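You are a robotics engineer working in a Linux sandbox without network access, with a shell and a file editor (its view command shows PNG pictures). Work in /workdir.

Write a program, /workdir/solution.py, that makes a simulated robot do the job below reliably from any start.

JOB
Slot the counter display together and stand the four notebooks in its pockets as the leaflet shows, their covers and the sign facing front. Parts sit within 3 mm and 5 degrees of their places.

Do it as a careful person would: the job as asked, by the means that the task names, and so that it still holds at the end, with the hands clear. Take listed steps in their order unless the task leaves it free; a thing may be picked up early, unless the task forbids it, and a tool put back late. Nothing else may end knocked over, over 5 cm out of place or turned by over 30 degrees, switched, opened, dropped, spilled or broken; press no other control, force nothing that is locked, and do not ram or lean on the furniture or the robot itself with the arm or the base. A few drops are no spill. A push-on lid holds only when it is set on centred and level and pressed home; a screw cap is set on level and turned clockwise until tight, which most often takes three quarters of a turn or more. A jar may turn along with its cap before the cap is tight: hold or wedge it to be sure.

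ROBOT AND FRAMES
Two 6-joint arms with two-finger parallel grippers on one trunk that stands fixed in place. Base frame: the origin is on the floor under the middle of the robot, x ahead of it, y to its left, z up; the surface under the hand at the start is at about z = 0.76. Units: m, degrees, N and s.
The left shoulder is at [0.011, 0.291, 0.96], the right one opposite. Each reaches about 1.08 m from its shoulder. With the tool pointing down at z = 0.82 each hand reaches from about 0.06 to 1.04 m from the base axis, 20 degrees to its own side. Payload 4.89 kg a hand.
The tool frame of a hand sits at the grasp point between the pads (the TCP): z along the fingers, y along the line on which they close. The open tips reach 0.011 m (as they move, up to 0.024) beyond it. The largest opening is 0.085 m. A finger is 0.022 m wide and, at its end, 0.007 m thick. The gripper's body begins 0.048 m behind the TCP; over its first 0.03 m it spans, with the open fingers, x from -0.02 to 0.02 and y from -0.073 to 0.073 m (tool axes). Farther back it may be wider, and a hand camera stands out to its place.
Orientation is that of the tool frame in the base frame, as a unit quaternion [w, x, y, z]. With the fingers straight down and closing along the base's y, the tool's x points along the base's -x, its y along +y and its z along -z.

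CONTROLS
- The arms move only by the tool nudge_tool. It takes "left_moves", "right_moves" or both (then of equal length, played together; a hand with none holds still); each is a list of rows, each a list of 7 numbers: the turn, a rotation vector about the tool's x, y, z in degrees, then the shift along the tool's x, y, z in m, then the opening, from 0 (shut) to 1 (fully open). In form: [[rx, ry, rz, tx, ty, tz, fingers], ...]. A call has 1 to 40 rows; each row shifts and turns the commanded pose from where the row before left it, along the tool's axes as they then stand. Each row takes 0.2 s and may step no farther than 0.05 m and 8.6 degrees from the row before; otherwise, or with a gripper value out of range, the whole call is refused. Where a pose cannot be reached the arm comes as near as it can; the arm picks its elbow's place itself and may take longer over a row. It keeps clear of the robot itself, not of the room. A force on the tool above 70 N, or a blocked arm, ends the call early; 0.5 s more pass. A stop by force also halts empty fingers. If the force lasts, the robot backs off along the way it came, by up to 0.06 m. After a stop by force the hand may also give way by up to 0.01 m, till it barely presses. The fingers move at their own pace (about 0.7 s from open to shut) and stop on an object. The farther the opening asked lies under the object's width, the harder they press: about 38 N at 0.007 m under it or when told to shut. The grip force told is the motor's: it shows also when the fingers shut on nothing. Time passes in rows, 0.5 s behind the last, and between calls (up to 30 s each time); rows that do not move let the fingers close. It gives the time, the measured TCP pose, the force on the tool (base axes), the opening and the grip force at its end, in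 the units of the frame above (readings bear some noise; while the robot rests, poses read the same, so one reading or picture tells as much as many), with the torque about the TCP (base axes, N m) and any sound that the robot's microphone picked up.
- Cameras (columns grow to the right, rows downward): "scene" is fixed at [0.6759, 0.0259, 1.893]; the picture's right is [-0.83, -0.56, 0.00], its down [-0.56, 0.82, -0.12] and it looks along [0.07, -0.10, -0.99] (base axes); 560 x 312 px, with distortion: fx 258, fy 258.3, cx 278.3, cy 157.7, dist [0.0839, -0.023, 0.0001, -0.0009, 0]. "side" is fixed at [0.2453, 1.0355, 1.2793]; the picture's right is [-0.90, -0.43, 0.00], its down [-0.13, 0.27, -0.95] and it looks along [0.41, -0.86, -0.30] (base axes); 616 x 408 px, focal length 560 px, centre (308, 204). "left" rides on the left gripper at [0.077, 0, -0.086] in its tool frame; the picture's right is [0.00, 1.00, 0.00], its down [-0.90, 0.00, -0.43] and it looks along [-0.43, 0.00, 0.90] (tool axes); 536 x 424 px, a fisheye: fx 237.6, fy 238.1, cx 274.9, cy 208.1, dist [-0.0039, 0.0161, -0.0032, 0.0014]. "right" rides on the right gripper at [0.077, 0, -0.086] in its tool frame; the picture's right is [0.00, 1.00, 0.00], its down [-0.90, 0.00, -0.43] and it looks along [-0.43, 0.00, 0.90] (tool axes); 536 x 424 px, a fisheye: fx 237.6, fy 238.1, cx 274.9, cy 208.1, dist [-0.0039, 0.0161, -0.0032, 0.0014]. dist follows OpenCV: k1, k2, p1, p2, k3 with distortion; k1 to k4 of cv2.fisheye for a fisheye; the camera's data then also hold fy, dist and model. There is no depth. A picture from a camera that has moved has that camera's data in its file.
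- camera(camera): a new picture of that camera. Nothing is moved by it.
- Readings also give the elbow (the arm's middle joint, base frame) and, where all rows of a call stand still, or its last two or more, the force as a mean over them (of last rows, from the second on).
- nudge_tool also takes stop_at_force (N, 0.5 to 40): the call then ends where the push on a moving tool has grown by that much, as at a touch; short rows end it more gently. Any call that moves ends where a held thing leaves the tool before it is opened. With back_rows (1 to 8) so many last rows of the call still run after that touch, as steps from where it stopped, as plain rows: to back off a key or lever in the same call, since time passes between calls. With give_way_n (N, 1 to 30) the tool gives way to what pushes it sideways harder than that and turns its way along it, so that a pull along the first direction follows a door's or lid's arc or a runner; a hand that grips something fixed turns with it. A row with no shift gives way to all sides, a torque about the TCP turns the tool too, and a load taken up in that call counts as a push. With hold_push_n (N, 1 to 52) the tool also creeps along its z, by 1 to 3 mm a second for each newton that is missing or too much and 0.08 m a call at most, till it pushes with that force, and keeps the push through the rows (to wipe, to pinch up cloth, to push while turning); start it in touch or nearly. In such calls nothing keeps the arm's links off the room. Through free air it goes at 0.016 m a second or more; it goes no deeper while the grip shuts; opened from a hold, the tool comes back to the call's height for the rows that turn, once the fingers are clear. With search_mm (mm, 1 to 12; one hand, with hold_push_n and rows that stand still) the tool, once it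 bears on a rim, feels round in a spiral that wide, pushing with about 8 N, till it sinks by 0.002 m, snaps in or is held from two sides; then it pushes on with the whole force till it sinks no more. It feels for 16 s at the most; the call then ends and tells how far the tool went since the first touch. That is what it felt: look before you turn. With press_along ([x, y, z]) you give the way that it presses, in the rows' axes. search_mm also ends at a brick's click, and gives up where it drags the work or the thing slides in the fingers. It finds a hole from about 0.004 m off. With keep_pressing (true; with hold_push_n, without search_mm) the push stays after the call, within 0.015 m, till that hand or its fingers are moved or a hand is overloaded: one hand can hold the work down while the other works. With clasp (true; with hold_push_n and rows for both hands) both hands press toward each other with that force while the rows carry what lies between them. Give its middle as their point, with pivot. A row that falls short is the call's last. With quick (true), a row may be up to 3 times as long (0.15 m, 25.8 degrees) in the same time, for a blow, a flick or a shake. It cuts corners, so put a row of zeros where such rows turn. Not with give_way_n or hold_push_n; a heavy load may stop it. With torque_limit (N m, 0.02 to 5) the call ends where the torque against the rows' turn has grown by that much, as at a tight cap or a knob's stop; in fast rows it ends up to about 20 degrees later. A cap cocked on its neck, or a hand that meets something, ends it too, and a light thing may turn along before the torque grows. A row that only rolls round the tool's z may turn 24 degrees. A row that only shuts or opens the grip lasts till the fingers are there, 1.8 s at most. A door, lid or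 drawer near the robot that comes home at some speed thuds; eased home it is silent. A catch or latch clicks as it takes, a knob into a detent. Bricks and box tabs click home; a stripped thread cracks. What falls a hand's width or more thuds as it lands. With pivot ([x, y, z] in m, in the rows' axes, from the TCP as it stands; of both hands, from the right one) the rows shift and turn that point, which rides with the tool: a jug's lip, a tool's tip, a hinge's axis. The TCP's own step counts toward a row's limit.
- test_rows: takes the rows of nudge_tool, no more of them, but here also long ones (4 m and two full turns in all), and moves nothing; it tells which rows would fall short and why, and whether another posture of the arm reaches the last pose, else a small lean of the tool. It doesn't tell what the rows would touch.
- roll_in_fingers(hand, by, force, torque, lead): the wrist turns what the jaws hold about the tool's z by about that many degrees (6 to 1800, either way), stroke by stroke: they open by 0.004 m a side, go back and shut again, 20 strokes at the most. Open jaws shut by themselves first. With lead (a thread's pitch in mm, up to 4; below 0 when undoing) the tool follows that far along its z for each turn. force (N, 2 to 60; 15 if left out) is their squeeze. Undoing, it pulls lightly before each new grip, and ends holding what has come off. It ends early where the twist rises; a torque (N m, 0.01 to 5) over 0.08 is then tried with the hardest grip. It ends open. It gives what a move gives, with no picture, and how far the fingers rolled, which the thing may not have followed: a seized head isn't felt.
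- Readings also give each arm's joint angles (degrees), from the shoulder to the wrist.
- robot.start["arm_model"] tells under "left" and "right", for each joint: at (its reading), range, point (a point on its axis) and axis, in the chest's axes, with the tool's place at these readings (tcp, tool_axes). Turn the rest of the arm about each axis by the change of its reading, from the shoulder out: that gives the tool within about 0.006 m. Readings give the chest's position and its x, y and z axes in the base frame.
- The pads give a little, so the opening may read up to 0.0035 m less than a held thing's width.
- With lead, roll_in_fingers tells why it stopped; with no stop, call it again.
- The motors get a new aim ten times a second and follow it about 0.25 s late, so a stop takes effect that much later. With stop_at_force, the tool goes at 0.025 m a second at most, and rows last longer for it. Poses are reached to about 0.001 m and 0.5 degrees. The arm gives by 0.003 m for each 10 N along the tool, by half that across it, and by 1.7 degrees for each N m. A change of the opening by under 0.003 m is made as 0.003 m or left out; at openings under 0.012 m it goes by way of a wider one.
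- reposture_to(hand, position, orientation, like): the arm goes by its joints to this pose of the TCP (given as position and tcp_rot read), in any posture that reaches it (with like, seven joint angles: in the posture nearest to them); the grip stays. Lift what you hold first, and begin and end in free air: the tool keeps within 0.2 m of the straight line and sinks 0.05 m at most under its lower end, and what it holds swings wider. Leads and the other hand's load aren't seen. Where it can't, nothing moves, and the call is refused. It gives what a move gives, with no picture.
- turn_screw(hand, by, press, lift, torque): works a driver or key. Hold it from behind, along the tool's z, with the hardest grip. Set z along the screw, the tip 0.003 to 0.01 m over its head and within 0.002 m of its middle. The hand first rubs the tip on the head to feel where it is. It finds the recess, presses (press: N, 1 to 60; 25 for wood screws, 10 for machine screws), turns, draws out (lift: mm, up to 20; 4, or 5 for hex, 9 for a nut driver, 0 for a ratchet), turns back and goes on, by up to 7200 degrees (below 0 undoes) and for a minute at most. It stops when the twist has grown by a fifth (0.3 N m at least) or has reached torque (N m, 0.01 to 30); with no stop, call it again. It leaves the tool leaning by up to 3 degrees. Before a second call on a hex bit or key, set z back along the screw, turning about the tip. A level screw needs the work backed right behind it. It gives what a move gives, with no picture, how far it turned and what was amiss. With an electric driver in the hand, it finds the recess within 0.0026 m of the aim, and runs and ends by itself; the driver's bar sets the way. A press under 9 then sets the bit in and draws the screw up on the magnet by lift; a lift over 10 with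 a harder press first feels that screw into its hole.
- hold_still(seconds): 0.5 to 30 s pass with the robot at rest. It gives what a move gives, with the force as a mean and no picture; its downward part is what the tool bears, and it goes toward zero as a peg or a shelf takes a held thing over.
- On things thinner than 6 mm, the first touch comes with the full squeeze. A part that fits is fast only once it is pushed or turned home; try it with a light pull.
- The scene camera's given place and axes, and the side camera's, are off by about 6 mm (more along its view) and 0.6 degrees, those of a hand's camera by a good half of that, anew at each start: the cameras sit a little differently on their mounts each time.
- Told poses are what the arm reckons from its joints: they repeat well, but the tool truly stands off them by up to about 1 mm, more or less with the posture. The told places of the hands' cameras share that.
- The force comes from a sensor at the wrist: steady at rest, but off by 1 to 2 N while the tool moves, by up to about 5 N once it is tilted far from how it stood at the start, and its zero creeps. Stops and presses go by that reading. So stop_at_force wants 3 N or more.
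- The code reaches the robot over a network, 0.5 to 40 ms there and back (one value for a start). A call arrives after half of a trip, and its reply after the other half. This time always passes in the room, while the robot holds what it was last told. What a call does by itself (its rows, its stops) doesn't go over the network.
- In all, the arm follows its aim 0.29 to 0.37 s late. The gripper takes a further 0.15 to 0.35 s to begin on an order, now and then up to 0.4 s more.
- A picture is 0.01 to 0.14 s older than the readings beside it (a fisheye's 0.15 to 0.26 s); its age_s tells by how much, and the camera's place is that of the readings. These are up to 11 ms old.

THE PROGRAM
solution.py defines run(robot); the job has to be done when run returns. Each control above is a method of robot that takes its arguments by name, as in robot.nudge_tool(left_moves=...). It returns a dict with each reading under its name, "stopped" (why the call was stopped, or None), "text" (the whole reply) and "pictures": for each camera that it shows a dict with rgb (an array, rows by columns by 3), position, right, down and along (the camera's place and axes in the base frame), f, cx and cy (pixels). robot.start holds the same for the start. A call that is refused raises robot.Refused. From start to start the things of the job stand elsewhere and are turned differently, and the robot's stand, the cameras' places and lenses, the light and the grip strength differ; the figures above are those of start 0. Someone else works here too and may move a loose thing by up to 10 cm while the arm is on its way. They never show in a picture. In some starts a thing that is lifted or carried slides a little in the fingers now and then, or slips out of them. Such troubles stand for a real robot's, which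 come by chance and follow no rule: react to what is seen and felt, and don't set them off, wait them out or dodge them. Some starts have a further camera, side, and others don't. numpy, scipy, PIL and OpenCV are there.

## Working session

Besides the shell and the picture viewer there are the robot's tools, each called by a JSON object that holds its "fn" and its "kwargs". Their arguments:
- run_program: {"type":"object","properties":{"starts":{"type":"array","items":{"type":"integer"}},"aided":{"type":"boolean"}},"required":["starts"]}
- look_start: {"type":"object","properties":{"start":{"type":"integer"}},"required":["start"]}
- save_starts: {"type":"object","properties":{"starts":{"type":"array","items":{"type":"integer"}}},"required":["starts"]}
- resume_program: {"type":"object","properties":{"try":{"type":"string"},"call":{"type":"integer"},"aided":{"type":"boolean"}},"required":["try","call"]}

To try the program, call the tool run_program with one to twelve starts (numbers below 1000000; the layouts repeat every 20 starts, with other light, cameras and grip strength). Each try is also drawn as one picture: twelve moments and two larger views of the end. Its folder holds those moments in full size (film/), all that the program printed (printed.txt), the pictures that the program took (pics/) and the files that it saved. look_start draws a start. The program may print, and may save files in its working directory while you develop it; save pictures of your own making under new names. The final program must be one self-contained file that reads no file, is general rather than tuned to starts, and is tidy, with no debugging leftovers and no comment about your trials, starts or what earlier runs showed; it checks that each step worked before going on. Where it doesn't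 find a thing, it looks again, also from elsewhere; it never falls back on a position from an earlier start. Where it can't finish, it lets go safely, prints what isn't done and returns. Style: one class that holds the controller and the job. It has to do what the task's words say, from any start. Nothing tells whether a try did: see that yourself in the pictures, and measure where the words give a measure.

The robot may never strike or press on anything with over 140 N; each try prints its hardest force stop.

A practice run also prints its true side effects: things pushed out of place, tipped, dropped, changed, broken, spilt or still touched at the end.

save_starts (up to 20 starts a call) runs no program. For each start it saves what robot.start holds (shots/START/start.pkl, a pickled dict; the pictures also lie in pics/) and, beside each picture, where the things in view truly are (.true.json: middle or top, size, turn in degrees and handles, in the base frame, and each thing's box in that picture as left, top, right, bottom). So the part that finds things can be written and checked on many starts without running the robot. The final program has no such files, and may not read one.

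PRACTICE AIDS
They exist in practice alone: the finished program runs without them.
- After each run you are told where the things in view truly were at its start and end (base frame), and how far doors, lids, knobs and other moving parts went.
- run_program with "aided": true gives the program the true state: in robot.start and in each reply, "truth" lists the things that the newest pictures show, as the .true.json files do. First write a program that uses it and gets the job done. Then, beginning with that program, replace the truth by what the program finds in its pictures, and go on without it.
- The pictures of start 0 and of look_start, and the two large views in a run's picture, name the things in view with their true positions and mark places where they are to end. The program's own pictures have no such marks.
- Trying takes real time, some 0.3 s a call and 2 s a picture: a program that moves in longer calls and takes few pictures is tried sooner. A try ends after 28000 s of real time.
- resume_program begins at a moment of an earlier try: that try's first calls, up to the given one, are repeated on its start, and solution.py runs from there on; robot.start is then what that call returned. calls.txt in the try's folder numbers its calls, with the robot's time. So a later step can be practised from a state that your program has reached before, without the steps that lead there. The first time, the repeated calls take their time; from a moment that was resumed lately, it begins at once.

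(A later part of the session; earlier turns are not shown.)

```bash
cd /workdir && wc -l src/*.py && cat src/e_job.py
```

```text
   291 src/a_geo.py
   253 src/b_robot.py
   408 src/c_vis.py
   588 src/d_ctl.py
   759 src/e_job.py
   304 src/z_dbg.py
  2603 total

    def plan_detour(self, part):
        """A move within the part's rack that makes the part easier to take, if one is worth it."""
        best = Record(cost=self.plan_grasp(part, part.home).cost - DETOUR_COST, mover=None)
        if best.cost < 0 or part.on is self.base:
            return best
        neighbours = family(part.on, self.bodies)[1:]
        free = [seat for seat in part.on.seats if all(other.seat is not seat for other in neighbours)]
        for mover in neighbours if free else ():
            cost = self.plan_grasp(mover, free[0]).cost
            before = mover.seat, mover.pose
            mover.seat, mover.pose = free[0], part.on.pose @ free[0].pose
            cost += self.plan_grasp(part, part.home).cost
            mover.seat, mover.pose = before
            if cost < best.cost:
                best = Record(cost=cost, mover=mover, seat=free[0])
        return best

    # ------------------------------------------------------------ taking a part

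    def post_watch(self, hand, seat):
        """Bring the other hand to where it sees the held part's face as the part enters the seat.

        A tall part is watched from further off and more squarely."""
        hold, goal, watcher = self.held[hand], seat.on.pose @ seat.pose, OTHER[hand]
        tools = self.sweep(hold.part, goal, inverse(hold.pose), seat.hover)[[0, 3, 6]]
        others = np.concatenate([self.robot_balls(hand, tool) for tool in tools])
        extra = max(0.0, 1.5 * hold.part.shape.high[2] - 0.23)

        def cost(tools, outward, distances):
            return (2 * np.abs(outward[:, 2] - 0.55 + 2 * extra) + 4 * np.abs(distances - 0.23 - extra)
                    + 3 * np.maximum(0, 0.7 - np.abs(outward @ goal[:3, 1])) + 0.3 * turned(tools, DOWN))

        target = goal[:3, 3] + UP * (seat.mouth + 0.01 + extra)
        tools = list(islice(self.viewpoints(watcher, target, cost, others), 60))
        costs = [vagueness(self.imagine(watcher, tool), hold.part, self.bodies) * (1 + rank / 120)
                 for rank, tool in enumerate(tools)]
        self.go_to_first(watcher, (tools[index] for index in np.argsort(costs)))

    def approach(self, part, seat):
        """Bring a hand before the part, following the part if it has been moved; give the plan."""
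        for _ in range(5):
            plan = self.plan_grasp(part, seat)
            if not plan.hand:
                raise RuntimeError(f"no hand can take the {part.name}")
            hand, planned = plan.hand, part.pose
            tool = planned @ plan.grasp
            self.park(OTHER[hand])
            view = self.look_at(hand, tool[:3, 3] - 0.03 * UP, tool, 0.28)
            if not self.locate([view], part.on):
                self.seek(hand, part.on)
            if apart(planned, part.pose)[0] > 0.012:
                continue
            planned, above = part.pose, self.aim[hand]
            self.come_before(part, plan)
            if self.locate([self.look(hand)], part.on) and apart(planned, part.pose)[0] < 5 * MM:
                return plan
            self.travel(hand, above, stop_at_force=12)
        raise RuntimeError(f"the {part.name} is not where the hand can take it")

    def come_before(self, part, plan):
        self.set_fingers(plan.hand, plan.kind.opening)
        self.travel(plan.hand, part.pose @ self.stand_off(part, plan.grasp), stop_at_force=12)

    def seek(self, hand, body):
        """Look for the base or a rack from higher up and from other sides."""
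        for yaw, lean in ((0, 0), (-40 * SIDE[hand], -20), (30 * SIDE[hand], -30)):
            view = self.look_at(hand, body.pose[:3, 3], turn("z", yaw) @ turn("y", lean) @ DOWN, 0.34)
            if self.locate([view], body):
                return
        raise RuntimeError(f"the {body.name} is not to be found")

    def grip(self, part, plan):
        """Slide the open fingers onto the part before them and shut them."""
        hand, kind = plan.hand, plan.kind
        stand_off, tool = part.pose @ self.stand_off(part, plan.grasp), part.pose @ plan.grasp
        self.line(hand, stand_off, 0.006)
        part.on, unloaded = None, self.force(hand)
        blocked = self.line(hand, tool, 0.005, stop_at_force=6)
        if not blocked:
            if kind.sink:
                self.line(hand, tool @ shift(z=kind.sink), MM, stop_at_force=3)
            self.set_fingers(hand, 0.0)
        if blocked or not self.bears_on(hand, kind.width):
            self.set_fingers(hand, kind.opening)
            self.line(hand, stand_off, 0.01)
            raise RuntimeError(f"the fingers missed the {part.name}")
        grasp = inverse(part.pose) @ self.tool(hand) if kind.sink else plan.grasp
        self.held[hand] = Record(part=part, grasp=grasp, pose=inverse(grasp), width=kind.width,
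                                 final=plan.final, unloaded=unloaded)

    def lift(self, hand, rise, **options):
        self.line(hand, shift(z=rise) @ self.aim[hand], 0.004, **options)
        self.check_hold(hand)

    def pick(self, part, seat):
        """Take a part from its seat and lift it clear."""
        plan = self.approach(part, seat)
        self.grip(part, plan)
        self.lift(plan.hand, part.seat.hover)

    # ------------------------------------------------------------ setting a part

    def measure_hold(self, hand, seat):
        """Measure, with both cameras, how the held part stands to what it is to be set in.

        The part can only have slid in its own plane; across it the fit takes up the cameras' errors."""
        hold, holder = self.held[hand], seat.on
        part = hold.part
        views = own, watching = self.look(hand), self.look(OTHER[hand])
        self.check_hold(hand)
        if self.match(views, family(holder, self.bodies)) < FAIR_MATCH and not self.locate(views, holder):
            self.seek(OTHER[hand], holder)
            raise RuntimeError(f"the {holder.name} is not where it was")
        start = self.tool(hand) @ inverse(hold.grasp) @ to_pose(to_step(hold.grasp @ hold.pose) * IN_PLANE)
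        pivot, results = frame(inverse(hold.pose)[:3, 3]), []
        for searches in SLIDES:
            part.pose = start
            for steps in searches:
                search(views, part, self.bodies, steps, pivot, coarse=True)
            free = self.freedoms(holder) + [(part, spread((5, 0.5, 5), (0.3, 4, 0.3)), part.pose),
                                            (watching, spread(1.5, 0.3), np.eye(4))]
            refine(views, family(holder, self.bodies) + [part], self.bodies, free, (4, 3, 2, 1.5, 1.5))
            colours, edges = agreement([watching], [part], self.bodies, STILL)[:, 0]
            if part.support > 0.52 - 0.02 * len(self.poor_views) and edges > 0.33:
                results.append((part.support + colours + edges - 0.02 * len(searches), part.pose))
            if results and searches:
                break
        if not results:
            part.pose = start
            self.poor_views.append(watching)
            raise RuntimeError(f"the {part.name} does not show in the fingers")
        part.pose = max(results, key=lambda result: result[0])[1]
        hold.pose = inverse(self.tool(hand)) @ part.pose

    def check_grasp(self, hand, seat):
        """A part that has turned in the fingers may have to be taken anew."""
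        hold = self.held[hand]
        if apart(hold.grasp, inverse(hold.pose))[1] > 6:
            way = self.sweep(hold.part, seat.on.pose @ seat.pose, inverse(hold.pose), seat.hover)
            if self.strain(hand, way, hold.part, round(hold.width + LEAST_ROOM, 3)) == np.inf:
                hold.final = False
                raise RuntimeError(f"the {hold.part.name} has turned in the fingers")

    def offset(self, part, seat, height=0.0):
        """How far the ends of the part's foot are from their places: along, across and in height."""
        foot = np.outer((-1, 1), (part.shape.high[0], 0, 0))
        goal = seat.on.pose @ seat.pose @ shift(z=height)
        return np.abs(carry(inverse(goal) @ part.pose, foot) - foot).max(0)

    def height(self, part, seat):
        return (inverse(seat.on.pose @ seat.pose) @ part.pose)[2, 3]

    def over(self, hand, seat, height, aside=(0, 0)):
        """The tool pose that has the held part at a height over its seat."""
        return seat.on.pose @ seat.pose @ shift(*aside, height) @ inverse(self.held[hand].pose)

    def align(self, hand, seat):
        """Bring the held part just over the mouth of its seat."""
        part, height = self.held[hand].part, seat.mouth + 3 * MM
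        for _ in range(6):
            self.measure_hold(hand, seat)
            self.check_grasp(hand, seat)
            off = self.offset(part, seat, height)
            if np.all(off < (1.5 * MM, 1.0 * MM, 2.5 * MM)):
                return
            if np.hypot(*off[:2]) > 8 * MM:
                self.travel(hand, self.over(hand, seat, seat.hover))
            else:
                self.line(hand, self.over(hand, seat, height), 0.005, stop_at_force=6)
        if np.any(off > 3 * MM):
            raise RuntimeError(f"the {part.name} does not come over its place")

    def lower(self, hand, seat, level, force):
        """Let the held part down to a level in its seat, or till it bears that force."""
        part, start = self.held[hand].part, self.aim[hand]
        height = self.height(part, seat)
        levels = [height]
        while levels[-1] > level or len(levels) < 2:
            careful = levels[-1] > seat.mouth - 4 * MM or levels[-1] < 3 * MM
            levels.append(levels[-1] - (1 if careful else 2.5) * MM)
        self.send({hand: [shift(z=step - height) @ start for step in levels[1:]]}, stop_at_force=force)
        self.check_hold(hand)

    def enter(self, hand, seat):
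        """Bring the held part's foot into the mouth of its seat, feeling for it if need be."""
        part = self.held[hand].part
        self.lower(hand, seat, seat.mouth - 8 * MM, 4)
        if seat.narrow and self.height(part, seat) > seat.mouth - 2.5 * MM:
            down = [float(value) for value in -self.aim[hand][2, :3]]
            self.send({hand: [self.aim[hand]] * 2}, hold_push_n=10, search_mm=2.5, press_along=down)
            self.check_hold(hand)
        return self.height(part, seat) < seat.mouth - 2.5 * MM

    def push_in(self, hand, seat):
        """Push the held part into a snug seat; tell whether it would stand there by itself."""
        self.lower(hand, seat, -2 * MM, 13)
        return self.height(self.held[hand].part, seat) < seat.mouth - 8 * MM

    def get_past(self, hand, seat):
        """Step round the top of a wall that the held part has landed on."""
        part = self.held[hand].part
        landed = self.height(part, seat)
        for aside in np.array([(2.5, 0), (-2.5, 0), (0, 1.5), (0, -1.5)]) * MM:
            self.line(hand, self.over(hand, seat, landed + 7 * MM, aside), 0.003, stop_at_force=6)
            self.lower(hand, seat, landed - 11 * MM, 4)
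            if self.height(part, seat) < landed - 8 * MM:
                return True
        return False

    def let_down(self, hand, seat):
        """Let the held part down onto the floor of a loose seat, in its middle."""
        part = self.held[hand].part
        for _ in range(3):
            self.lower(hand, seat, -8 * MM, 4)
            height = self.height(part, seat)
            if height < 6 * MM:
                if not seat.narrow and self.offset(part, seat)[:2].max() > 1.3 * MM:
                    self.line(hand, self.over(hand, seat, height + 0.3 * MM), MM, stop_at_force=4)
                return True
            if seat.narrow or not self.get_past(hand, seat):
                break
        return False

    def raise_to(self, hand, seat, height):
        """Lift the held part straight up over its seat; tell whether something holds it back."""
        rise = max(0.0, height - self.height(self.held[hand].part, seat))
        return self.line(hand, shift(z=rise) @ self.aim[hand], 0.003, stop_at_force=4)

    def insert(self, hand, seat):
        """Bring the held part into a seat; where that fails, lift it clear again."""
        part, sink = self.held[hand].part, self.push_in if seat.corners else self.let_down
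        self.travel(hand, self.over(hand, seat, seat.hover))
        self.post_watch(hand, seat)
        try:
            for _ in range(3):
                self.align(hand, seat)
                if self.enter(hand, seat) and sink(hand, seat):
                    return
                if self.raise_to(hand, seat, seat.mouth + 6 * MM) and seat.corners:
                    return
            raise RuntimeError(f"the {part.name} does not go into the {seat.on.name}")
        except self.troubles:
            if self.held[hand]:
                self.raise_to(hand, seat, seat.hover)
            raise

    def let_go(self, hand):
        hold = self.held[hand]
        self.held[hand] = None
        self.set_fingers(hand, min(FULL_GAP, hold.width + LEAST_ROOM))
        away = self.aim[hand] @ inverse(hold.grasp) @ self.stand_off(hold.part, hold.grasp)
        if all(self.line(hand, away @ shift(z=-0.01), 0.005, 3, stop_at_force=force) for force in (4, 4, 8)):
            raise RuntimeError(f"the fingers do not come off the {hold.part.name}")

    def release(self, hand, seat):
        part = self.held[hand].part
        part.on, part.seat = seat.on, seat
        self.let_go(hand)

    def pressing_way(self, hand, part, corner, rise):
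        """Free tool poses that bring the shut finger tips before, over and onto a part's corner.

        The hand leans only in the part's plane, so that it does not push the part over;
        an upright hand bears on the top edge beside the corner."""
        place = part.seat.on.pose @ part.seat.pose @ corner.place
        upright = frame(axes=inverse(part.seat.pose)[:3, :3])
        options = lattice((0, 12, 20, 28, 34, 40), (0, -3, -5), around(90, 30))
        tools = np.array([place @ shift(y=across * MM) @ turn("y", lean * corner.outward)
                          @ shift(x=(0.04 * lean if lean else -20) * corner.outward * MM) @ upright
                          @ turn("z", -yaw * SIDE[hand]) @ DOWN @ shift(z=-finger_tip(0))
                          for lean, across, yaw in options])
        ways = np.array([shift(z=rise) @ tools @ shift(z=-0.03), shift(z=rise) @ tools, tools])
        joints, ease = solve_joints(self.arms[hand], np.concatenate(ways))
        room = self.clearances(hand, joints, 0.0, self.robot_balls(OTHER[hand]), part).min(1)
        room = np.where(ease > 15, room, 0).reshape(3, -1).min(0)
        if room.max() < 3 * MM:
            raise NoWay(f"the {hand} hand cannot press on the {part.name}")
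        costs = np.abs(options - (12, 0, 10)) @ (1, 1, 0.1) + 8 * np.maximum(0, 7 - room / MM)
        return ways[:, np.where(room < 3 * MM, np.inf, costs).argmin()]
< truncated lines 289-477 >
...d touches something too early")
        touched = self.line(hand, shift(z=-5 * MM) @ tool, MM, stop_at_force=3)
        self.line(hand, shift(z=clear) @ self.aim[hand] if touched else tool)

    def tip_up(self, part, plan):
        """Raise a lying part onto an edge with both hands, and grip it with the one that stopped it."""
        hand, pusher, along = plan.hand, OTHER[plan.hand], plan.tipping.hinge[:3, 0]
        self.park(pusher)
        self.touch_down(hand, frame(-4 * MM * along) @ plan.stop[0], plan.tipping.heights[0])
        self.touch_down(pusher, frame(4 * MM * along) @ plan.push[0], MM)
        if not self.line(pusher, frame(-0.022 * along) @ self.aim[pusher], MM, stop_at_force=4):
            raise RuntimeError(f"the fingers pass the edge of the {part.name}")
        slid, set_off = (frame((self.tool(one) - way[0])[:3, 3])
                         for one, way in ((pusher, plan.push), (hand, plan.stop)))
        depth, rest, outward = 6 * MM, self.force(pusher), plan.tipping.path[:, :3, 0]
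        for first, last in ((0, 0), (0, 12), (12, 22), (22, 32)):
            steps = np.minimum(np.arange(first + 2, last + 5, 2), last)
            paths = {pusher: [frame(-depth * outward[step]) @ slid @ plan.push[step] for step in steps],
                     hand: list(set_off @ plan.stop[steps])}
            if self.send(paths):
                raise RuntimeError(f"the {part.name} does not swing up")
            self.aim.update({one: path[-1] for one, path in paths.items()})
            push = (self.force(pusher) - rest) @ outward[last]
            depth = max(4.5 * MM, depth + 0.3 * (9 - push) * MM)
        part.pose, part.play = shift(*slid[:2, 3]) @ plan.tipping.pose, FREE_PLAY
        if abs(along @ self.aim[hand][:3, 1]) < 0.2:
            self.set_fingers(hand, part.faces.opening)
        back = frame(2 * MM * UP - 0.012 * along) @ self.aim[hand]
        self.send({hand: [between(self.aim[hand], back, 0.5), back, back, shift(z=0.015) @ back]})
        self.take(part, plan.grip)
        self.line(pusher, shift(z=0.03) @ self.aim[pusher], 0.005)
        self.park(pusher)

    def escapes(self, part):
        """Straight moves over the table that give a part more room, the best first."""
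        balls, moves = placed(part.pose, plate_balls(part.shape, 0)), []
        for heading in np.arange(0, 360, 7.5) * DEG:
            steps = np.outer(np.arange(0, 0.36, 0.01), (np.cos(heading), np.sin(heading), 0))
            moved = balls + np.insert(steps, 3, 0, 1)[:, None]
            room = np.min([body_clearance(moved, body, 0.14) for body in self.besides(part)]
                          + [self.table_room(moved[..., :3]) + 0.08], 0)
            free = np.cumprod(room > min(room[0], 4 * MM) - 1.5 * MM)
            merits = np.where(free, room - room[0] - 0.05 * np.linalg.norm(steps, axis=1), 0)
            moves.append((merits.max(), steps[merits.argmax()]))
        return [step for merit, step in sorted(moves, key=lambda move: -move[0]) if merit > 5 * MM]

    def finger_spots(self, part, heading):
        """Where finger tips can move a part along: on its highest spots, pressing, or behind its rim.

        Gives the spot, how far to press there, and a cost."""
        skin, centre = carry(part.pose, part.shape.skin[:, 0]), (part.pose @ part.middle)[:3, 3]
        top = skin[skin[:, 2] > skin[:, 2].max() - 1.5 * MM]
        for aside in lattice(around(0.03, 0.03), around(0.03, 0.03), [0]):
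            spot = top[np.linalg.norm(top - centre - aside, axis=1).argmin()]
            yield spot, 4 * MM, 8 * np.linalg.norm(spot - centre)
        normals = part.shape.skin[:, 1] @ part.pose[:3, :3].T
        behind = (skin + 0.018 * unit(normals * (1, 1, 0)) - 8 * MM * UP)[normals @ heading < -0.75]
        behind[:, 2] = np.maximum(behind[:, 2], self.table)
        behind = behind[body_clearance(np.insert(behind + 4 * MM * UP, 3, 0.013, 1)[:, None], part) > 0]
        for spot in behind[::1 + len(behind) // 12]:
            yield spot, -MM, 0.5 + 15 * abs((spot - centre) @ np.cross(UP, heading))

    def plan_slide(self, part):
        """A hand and its way that slide a part to where it has more room; or None."""
        tools = [turn("y", -lean) @ turn("x", tilt) @ turn("z", yaw) @ DOWN @ shift(z=-finger_tip(0))
                 for lean, tilt, yaw in lattice((0, 15, 30), (0, -20, 20), around(90, 45))]
        tools = [shift(z=-carry(tool, TIP_CORNERS)[:, 2].min()) @ tool for tool in tools]
        for step in self.escapes(part):
            best = Record(cost=np.inf)
            for spot, press, cost in self.finger_spots(part, unit(step)):
                line = np.linspace(spot, spot + step, 8)
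                tips = np.insert(line + 9 * MM * UP, 3, 9 * MM, 1)
                if min(body_clearance(tips, body) for body in self.besides(part)) < 4 * MM:
                    continue
                for tool, hand in product(tools, HANDS):
                    total = cost + np.arccos(-tool[2, 2])
                    if total < best.cost:
                        total += self.strain(hand, np.array([frame(point) @ tool for point in line]), part)
                    if total < best.cost:
                        best = Record(cost=total, hand=hand, start=frame(spot) @ tool, step=step, press=press)
            if best.cost < np.inf:
                return best
        return None

    def slide(self, part, plan):
        hand, shares = plan.hand, np.clip(np.linspace(-0.1, 1.1, 36), 0, 1)
        self.park(OTHER[hand])
        self.touch_down(hand, plan.start, 0.0)
        way = [frame(share * plan.step - plan.press * UP) @ self.aim[hand] for share in shares]
        self.send({hand: way}, stop_at_force=25 if plan.press > 0 else 6)
        self.line(hand, shift(z=0.04) @ self.aim[hand], 0.01)
        part.pose = frame(plan.step) @ part.pose

    def rests_in(self, part, seat):
        """Whether a part is in its place in a seat or, in a snug one, only needs pressing home."""
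        limits = (4 * MM, 4 * MM, seat.mouth - 8 * MM) if seat.corners else (2.5 * MM, 3 * MM, 3 * MM)
        return np.all(self.offset(part, seat) < limits) and apart(seat.on.pose @ seat.pose, part.pose)[1] < 4

    def draw_out(self, hand, seat):
        """Lift a part that was taken up; one that brings more than its weight along is fast in the seat."""
        start = self.aim[hand]
        self.lift(hand, 0.02, stop_at_force=8)
        if (self.held[hand].unloaded - self.force(hand))[2] < HEAVIEST_PART:
            self.lift(hand, LIFT - 0.02, stop_at_force=8)
        else:
            self.line(hand, start, 0.002, stop_at_force=8)
            self.release(hand, seat)

    def retrieve(self, part, seat):
        """Find a stray part and take it up, unless it rests in the seat or where it came from."""
        for _ in range(3):
            self.trace(part)
            for place in (seat, part.seat):
                if self.rests_in(part, place):
                    part.on, part.seat = place.on, place
                    return
            plan = self.plan_grasp(part, seat)
            if not plan.hand:
                plan = self.choose_grasp(part, part.edges, [(part.pose, LIFT)])
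            if plan.hand:
                self.park(OTHER[plan.hand])
                self.take(part, plan)
            elif plan := self.plan_tipping(part, seat):
                self.tip_up(part, plan)
            elif plan := self.plan_slide(part):
                self.slide(part, plan)
                continue
            else:
                break
            return self.draw_out(plan.hand, seat)
        raise NoWay(f"the {part.name} cannot be taken up")

    def meeting(self, part, hold, giver, grasp):
        """A pose of a held part in free air at which the other hand reaches a grasp; or None."""
        taker, angles = OTHER[giver], lattice(around(150, 30), around(90, 22.5), around(90, 22.5))
        tools = to_pose(np.c_[0 * angles, Rotation.from_euler("ZYX", angles, degrees=True).as_rotvec()]) @ DOWN
        poses = tools @ inverse(grasp)
        poses[:, :3, 3] += carry(self.base.pose, (-0.2, 0, 0.24)) - (poses @ part.middle)[:, :3, 3]
        costs = 0
        for hand, held in ((giver, inverse(hold.pose)), (taker, grasp)):
            joints, ease = solve_joints(self.arms[hand], poses @ held)
            costs = costs + np.where(ease > 20, np.maximum(0, 45 - ease) / 25 + 0.03 * joints[:, 5] ** 2, np.inf)
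            costs += (poses @ held)[:, 2, 2] + np.maximum(0, SIDE[hand] * (poses @ held)[:, 1, 2])
        for index in np.argsort(costs)[:min(12, np.isfinite(costs).sum())]:
            giving, taking = (self.sweep(part, poses[index], held, 0)[[0, 2, 3]]
                              for held in (inverse(hold.pose), grasp))
            ways = {giver: giving[[0, 0, 0, 1, 2]], taker: taking[[2, 1, 0, 0, 0]]}
            gaps = {giver: round(min(FULL_GAP, hold.width + LEAST_ROOM), 3), taker: part.faces.opening}
            if self.arms_apart(ways, gaps, part) > 4 * MM:
                return poses[index]
        return None

    def plan_hand_over(self, giver, seat):
        """A grasp for the other hand that serves in the seat; else one that leaves the part's top free."""
        hold, place = self.held[giver], seat.on.pose @ seat.pose
        part = hold.part
        beside = placed(inverse(hold.pose), gripper_balls(round(min(FULL_GAP, hold.width + LEAST_ROOM), 3)))

        def fits(_, grasp):
            return self.meeting(part, hold, giver, grasp) is not None

        for final, pose in ((True, place), (False, shift(-0.2, 0, 0.35) @ place @ turn("y", 180))):
            plan = self.choose_grasp(part, part.faces, [(pose, seat.hover)], [OTHER[giver]], beside, fits)
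            if plan.hand:
                plan.final, plan.meeting = final, self.meeting(part, hold, giver, plan.grasp)
                return plan
        raise NoWay(f"the {part.name} cannot be passed on")

    def hand_over(self, giver, seat):
        """Pass the held part to the other hand."""
        hold, plan = self.held[giver], self.plan_hand_over(giver, seat)
        part, tool = hold.part, plan.meeting @ plan.grasp
        self.park(plan.hand)
        self.travel(giver, plan.meeting @ inverse(hold.pose))

        def cost(tools, outward, distances):
            return turned(tools, tool) + 4 * np.abs(distances - 0.25) - 3 * np.abs(outward @ part.pose[:3, 1])

        middle, part.play = (part.pose @ part.middle)[:3, 3], FREE_PLAY
        self.go_to_first(plan.hand, self.viewpoints(plan.hand, middle, cost, self.robot_balls(giver)))
        views = [self.look(plan.hand), self.look(giver)]
        if not self.sight(views, part):
            self.poor_views.append(views[0])
            raise RuntimeError(f"the {part.name} does not show in the fingers")
        hold.pose = inverse(self.tool(giver)) @ part.pose
        self.take(part, plan)
        self.let_go(giver)
        self.park(giver)

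    # ------------------------------------------------------------ the job

    def move(self, part, seat):
        """Take a part to a seat, from where the last attempt left it, and check that it stands there."""
        if not part.on and not self.holding():
            self.retrieve(part, seat)
        if part.on and part.seat is not seat:
            self.pick(part, seat)
        for _ in range(3):
            if self.holding() and not self.held[self.holding()].final:
                self.hand_over(self.holding(), seat)
        hand = self.holding() or "right"
        if self.held[hand]:
            self.insert(hand, seat)
            self.release(hand, seat)
            if not seat.corners and self.seated([self.look(hand), self.look(OTHER[hand])], part):
                return
        self.park(OTHER[hand])
        sits = self.press_home(part, hand) if seat.corners else not self.unseated(hand, [part])
        if not sits:
            part.on = None
            raise RuntimeError(f"the {part.name} does not sit right")

    def persist(self, step, *arguments):
        """Carry out a step, with further attempts if it fails."""
        self.poor_views = []
        for attempts_left in range(ATTEMPTS)[::-1]:
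            try:
                return step(*arguments)
            except self.troubles as trouble:
                if not attempts_left:
                    raise
                print(f"{trouble}; trying again")

    def prepare(self):
        """Find all things; till the leaflet is found, the room close behind the base is kept clear."""
        overviews = self.survey()
        self.leaflet.pose = self.base.pose @ shift(0.12)
        self.bodies.append(self.leaflet)
        left, right = (self.persist(self.calibrate, hand) for hand in HANDS)
        for rack in self.racks:
            self.locate(overviews, rack)
        self.find(overviews + left[1:3] + right[1:3], self.leaflet, carry(self.base.pose, (0.2, 0, 0)))
        self.locate(left + right, self.leaflet)

    def mend(self, part):
        part.on, part.done = None, False
        self.persist(self.move, part, part.home)
        part.done = True

    def settle(self):
        """Press the panels home once more, since each that goes in may lift the others, and see
        that the notebooks still stand in their pockets."""
        for panel in self.panels[::-1]:
            if not self.persist(self.press_home, panel):
                self.mend(panel)
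        for notebook in self.persist(self.unseated, "right", self.notebooks):
            self.mend(notebook)

    def build(self):
        self.prepare()
        for part in self.parts:
            if part.done:
                continue
            detour = self.plan_detour(part)
            if detour.mover:
                self.persist(self.move, detour.mover, detour.seat)
            self.persist(self.move, part, part.home)
            part.done = True
        self.settle()

    def put_down(self, hand):
        """Set the held part back where it came from, else on whatever is under it."""
        part = self.held[hand].part
        try:
            self.insert(hand, part.seat)
        except self.troubles:
            self.line(hand, shift(z=self.table - part.pose[2, 3]) @ self.aim[hand], 0.003, stop_at_force=4)
        if self.held[hand]:
            self.release(hand, part.seat)

    def withdraw(self):
        for hand in sorted(HANDS, key=lambda hand: not self.held[hand]):
            try:
                if self.held[hand]:
                    self.put_down(hand)
                self.park(hand)
            except self.troubles as trouble:
                print(trouble)

    def work(self):
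        try:
            self.build()
        except self.troubles as trouble:
            print(f"Giving up: {trouble}.")
        self.withdraw()
        undone = [part.name for part in self.parts if not part.done]
        print("Not in place: " + ", ".join(undone) if undone else "The display is complete.")


def run(robot):
    DisplayBuilder(robot).work()
```

```bash
cd /workdir && sed -n 286,480p src/e_job.py
```

```text
            self.aim.update(goals)
        return np.array([(inverse(tools[hand]) @ self.tool(hand))[2, 3] / tools[hand][2, 2]
                         for hand in HANDS if hand in tools])

    def bear_down(self, tools):
        """Press ever harder till the hands are at their poses; tell whether they bear about there.

        Leaning cheeks wedge a panel with one end high; a push toward that end sets them upright."""
        aside = 0.0
        for depth in (0.009, 0.012, 0.015, 0.019):
            heights = self.press(tools, aside * self.base.pose[:3, 1] - depth * UP)
            if heights.max() < MM:
                break
            aside = np.clip(aside + heights[0] - heights[-1], -3 * MM, 3 * MM)
        return heights.min() > -5 * MM and heights.mean() < 2.5 * MM

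    def press_home(self, part, first="left"):
        """Press a part straight down, a panel at both ends at once; tell whether it stands on the base."""
        rise, before, over, tools = max(0.0, self.height(part, part.seat)) + 0.018, {}, {}, {}
        corners = dict(zip(HANDS if len(part.seat.corners) == 2 else [first], part.seat.corners))
        for hand in sorted(corners, key=lambda hand: hand != first):
            before[hand], over[hand], tools[hand] = self.pressing_way(hand, part, corners[hand], rise)
            self.set_fingers(hand, 0.0)
            self.travel(hand, before[hand])
        home = not self.lines(over, 0.005, stop_at_force=5) and self.bear_down(tools)
        self.lines(over, 0.005, 0)
        self.lines(before, 0.01)
        part.pose = part.seat.on.pose @ part.seat.pose
        return home

    def seated(self, views, part):
        """Whether the views show the part in its seat; in a rack it may lean."""
        seat, holder = part.seat, part.seat.on
        part.pose = holder.pose @ seat.pose
        search(views, part, self.bodies, leans(7), shift(z=0.01))
        free = [entry for entry in self.freedoms(holder) if entry[0] is not part]
        free.append((part, spread((2, 2, 1), (3, 1, 2)), seat.pose))
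        free += [(view, spread(1.5, 0.3), np.eye(4)) for view in views[1:]]
        self.fit(views, holder, free, (4, 3, 2, 1.5))
        place = holder.pose @ seat.pose
        distance, angle = apart(place @ part.middle, part.pose @ part.middle)
        near = distance < 2.8 * MM and angle < 4.5 if seat is part.home else self.rests_in(part, seat)
        if part.support > 0.5 and near:
            return True
        part.pose = place
        return False

    def unseated(self, hand, parts):
        """Those of the parts of one holder that none of several views shows in their seats."""
        holder = parts[0].seat.on
        self.park(OTHER[hand])
        for yaw in (-35, 10, -65):
            target = np.mean([(holder.pose @ part.seat.pose @ part.middle)[:3, 3] for part in parts], 0)
            wish = turn("z", yaw * SIDE[hand]) @ turn("y", -25) @ DOWN
            view = self.look_at(hand, target + 0.02 * UP, wish, max(0.28, 1.5 * parts[0].shape.high[2]))
            if self.locate([view], holder):
                parts = [part for part in parts if not self.seated([view], part)]
            if not parts:
                break
            self.poor_views.append(view)
        return parts

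    # ------------------------------------------------------------ taking up a fallen part

    def trace(self, part):
        """Find a part that has left the fingers: first near where it was last, then further off."""
        last = np.r_[(part.pose @ part.middle)[:2, 3], self.table]
        self.bodies = self.besides(part)
        for hand in HANDS:
            if self.aim[hand][2, 3] < self.table + 0.26:
                self.line(hand, shift(z=0.08) @ self.aim[hand], 0.008, stop_at_force=8)
        for aside in ((0, 0, 0), (-0.15, 0, 0), (0.05, -0.2, 0), (0.05, 0.2, 0)):
            spot, views = last + aside, []
            for hand, yaw, lean in (("right", 0, 15), ("right", 80, -15), ("left", -80, -15), ("left", 0, -25)):
                self.park(OTHER[hand])
                wish = turn("z", yaw) @ turn("y", lean) @ DOWN
                views.append(self.look_at(hand, spot + 0.05 * UP, wish, 0.34))
            for holder in [self.base] + self.racks:
                if np.linalg.norm(holder.pose[:3, 3] - spot) < 0.3:
                    self.locate(views, holder)
            if self.hunt(views, part, spot):
                return
        raise NoWay(f"the {part.name} is lost")

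    def take(self, part, plan):
        """Grip a part that is in no seat, after a close look at it."""
        self.come_before(part, plan)
        near = [hand for hand in HANDS if apart(self.aim[hand], PARKED[hand])[0] > 0.01]
        self.sight([self.look(hand) for hand in near], part)
        self.grip(part, plan)

    def arms_apart(self, ways, gaps, part):
        """The least distance between the arms, and from each to all but the part, on their ways."""
        room, balls = np.inf, {}
        for hand, tools in ways.items():
            joints, ease = solve_joints(self.arms[hand], tools)
            if ease.min() < 12:
                return -1.0
            balls[hand] = np.concatenate([placed(tools, gripper_balls(gaps[hand])),
                                          forward(self.arms[hand], joints)[1]], 1)
            room = min([room] + [body_clearance(balls[hand], body).min() for body in self.besides(part)])
        return min([room] + [ball_clearance(left, right) / 2 for left, right in zip(*balls.values())])

    def strain(self, hand, way, part, gap=0.0):
        """How awkward it is for a hand to go through tool poses at a part; inf if it cannot."""
        joints, ease = solve_joints(self.arms[hand], way)
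        room = self.clearances(hand, joints, gap, NOWHERE, part)[:, :-2].min() if ease.min() > 15 else 0
        if room < 4 * MM:
            return np.inf
        return max(0, 35 - ease.min()) / 25 + 0.03 * np.max(joints[:, 5] ** 2) + 30 * max(0, 0.02 - room)

    def table_room(self, points):
        """How far a set of points, or each of a stack, is inside the working space round the base."""
        x, y, _ = np.moveaxis(carry(inverse(self.base.pose), points), -1, 0)
        return np.minimum(np.minimum(x + 0.42, 0.3 - x), 0.5 - np.abs(y)).min(-1)

    def tippings(self, part):
        """The ways in which a lying part is free to swing up about an edge that rests on the table.

        Each has the hinge (x across the part), the last pose, the path of the far edge, and the
        heights of a finger tip that goes down with the near edge, so that this stays on the table."""
        half, centre = (part.shape.high - part.shape.low) / 2, part.pose @ part.middle
        for spin in (0, 90, 180, 270):
            length, breadth = half[[0, 2]] if spin % 180 == 0 else half[[2, 0]]
            foot = centre @ turn("y", spin) @ turn("x", -90 * np.sign(centre[2, 1])) @ shift(-length, 0, -half[1])
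            ends = carry(foot, [(0, breadth, 0), (0, -breadth, 0)])
            if np.abs(ends[:, 2] - self.table).max() > 4 * MM or self.table_room(ends) < 0:
                continue
            hinge = shift(*foot[:2, 3], self.table) @ turn("z", np.arctan2(foot[1, 0], foot[0, 0]) / DEG)
            angles = np.linspace(np.arcsin(foot[2, 0]), TIPPED * DEG, 33)
            rising = np.array([hinge @ shift(part.thickness * np.sin(angle)) @ turn("y", -angle / DEG)
                               for angle in angles])
            poses = rising @ inverse(foot) @ part.pose
            balls = placed(poses[4::4], plate_balls(part.shape, MM))
            if min(body_clearance(balls, body).min() for body in self.besides(part)) > 0:
                yield Record(hinge=hinge, shape=part.shape, pose=poses[-1], cost=2 * abs(length - 0.07),
                             path=rising @ shift(2 * length, 0, 2 * MM),
                             heights=np.maximum(0, part.thickness * np.cos(angles) - 3.5 * MM))

    def plan_tipping(self, part, seat):
        """How one hand can stop an edge of a lying part while the other raises it by the opposite one."""
        plans, palm = [], gripper_balls(0.0)[gripper_balls(0.0)[:, 2] < -0.01]
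        shares = np.linspace(0, 1, 33)
        for tipping in self.tippings(part):
            stops, pushes = [], []
            for yaw, lean in lattice(around(180, 45)[1:], (12, 16, 20)):
                stop = np.array([tipping.hinge @ shift(z=height) @ tip_pose(lean * share ** 2, yaw, 1)
                                 for height, share in zip(tipping.heights, shares)])
                if body_clearance(placed(stop[-1], palm), tipping) > 2 * MM:
                    stops.append((lean / 20 + (yaw % 180 > 0), stop))
                push = [frame(point[:3, 3], tipping.hinge[:3, :3]) @ tip_pose(4 + lean * share, yaw, -1)
                        for point, share in zip(tipping.path, shares)]
                pushes.append((lean / 100 + 0.4 * np.sin(yaw * DEG) ** 4, np.array(push)))
            for hand in HANDS:
                stopping = [(cost + self.strain(hand, way[::16], part), way) for cost, way in stops]
                pushing = [(cost + self.strain(OTHER[hand], way[::8], part), way) for cost, way in pushes]
                plans += [Record(cost=tipping.cost + first + second, hand=hand, stop=stop, push=push, tipping=tipping)
                          for (first, stop), (second, push) in product(stopping, pushing) if first + second < np.inf]
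        tried = []
        for plan in sorted(plans, key=lambda plan: plan.cost):
            hand, pusher, tipped = plan.hand, OTHER[plan.hand], plan.tipping.pose
            if sum(plan.tipping is other.tipping and hand == other.hand for other in tried) > 1:
                continue
            if self.arms_apart({hand: plan.stop[::4], pusher: plan.push[::4]},
                               dict.fromkeys(HANDS, 0.0), part) < 5 * MM:
                continue
            tried.append(plan)

            def fits(_, grasp):
                ways = {hand: self.sweep(part, tipped, grasp, 0)[:4], pusher: plan.push[[-1] * 4]}
                return self.arms_apart(ways, {hand: part.faces.opening, pusher: 0.0}, part) > 4 * MM

            beside = placed(inverse(tipped), self.robot_balls(pusher, plan.push[-1], 0.0))
            plan.grip = self.plan_grasp(part, seat, tipped, hands=[hand], beside=beside, fits=fits)
            if plan.grip.hand:
                return plan
        return None

    def touch_down(self, hand, tool, clear):
        """Lower the shut fingers to a pose, or till they just clear the table where it is that near."""
        self.set_fingers(hand, 0.0)
        self.travel(hand, shift(z=0.025) @ tool, stop_at_force=12)
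        if self.line(hand, shift(z=7 * MM) @ tool, 0.004, 0, stop_at_force=4):
            raise RuntimeError(f"the {hand} hand touches something too early")
        touched = self.line(hand, shift(z=-5 * MM) @ tool, MM, stop_at_force=3)
        self.line(hand, shift(z=clear) @ self.aim[hand] if touched else tool)

    def tip_up(self, part, plan):
        """Raise a lying part onto an edge with both hands, and grip it with the one that stopped it."""
        hand, pusher, along = plan.hand, OTHER[plan.hand], plan.tipping.hinge[:3, 0]
        self.park(pusher)
        self.touch_down(hand, frame(-4 * MM * along) @ plan.stop[0], plan.tipping.heights[0])
        self.touch_down(pusher, frame(4 * MM * along) @ plan.push[0], MM)
        if not self.line(pusher, frame(-0.022 * along) @ self.aim[pusher], MM, stop_at_force=4):
            raise RuntimeError(f"the fingers pass the edge of the {part.name}")
```

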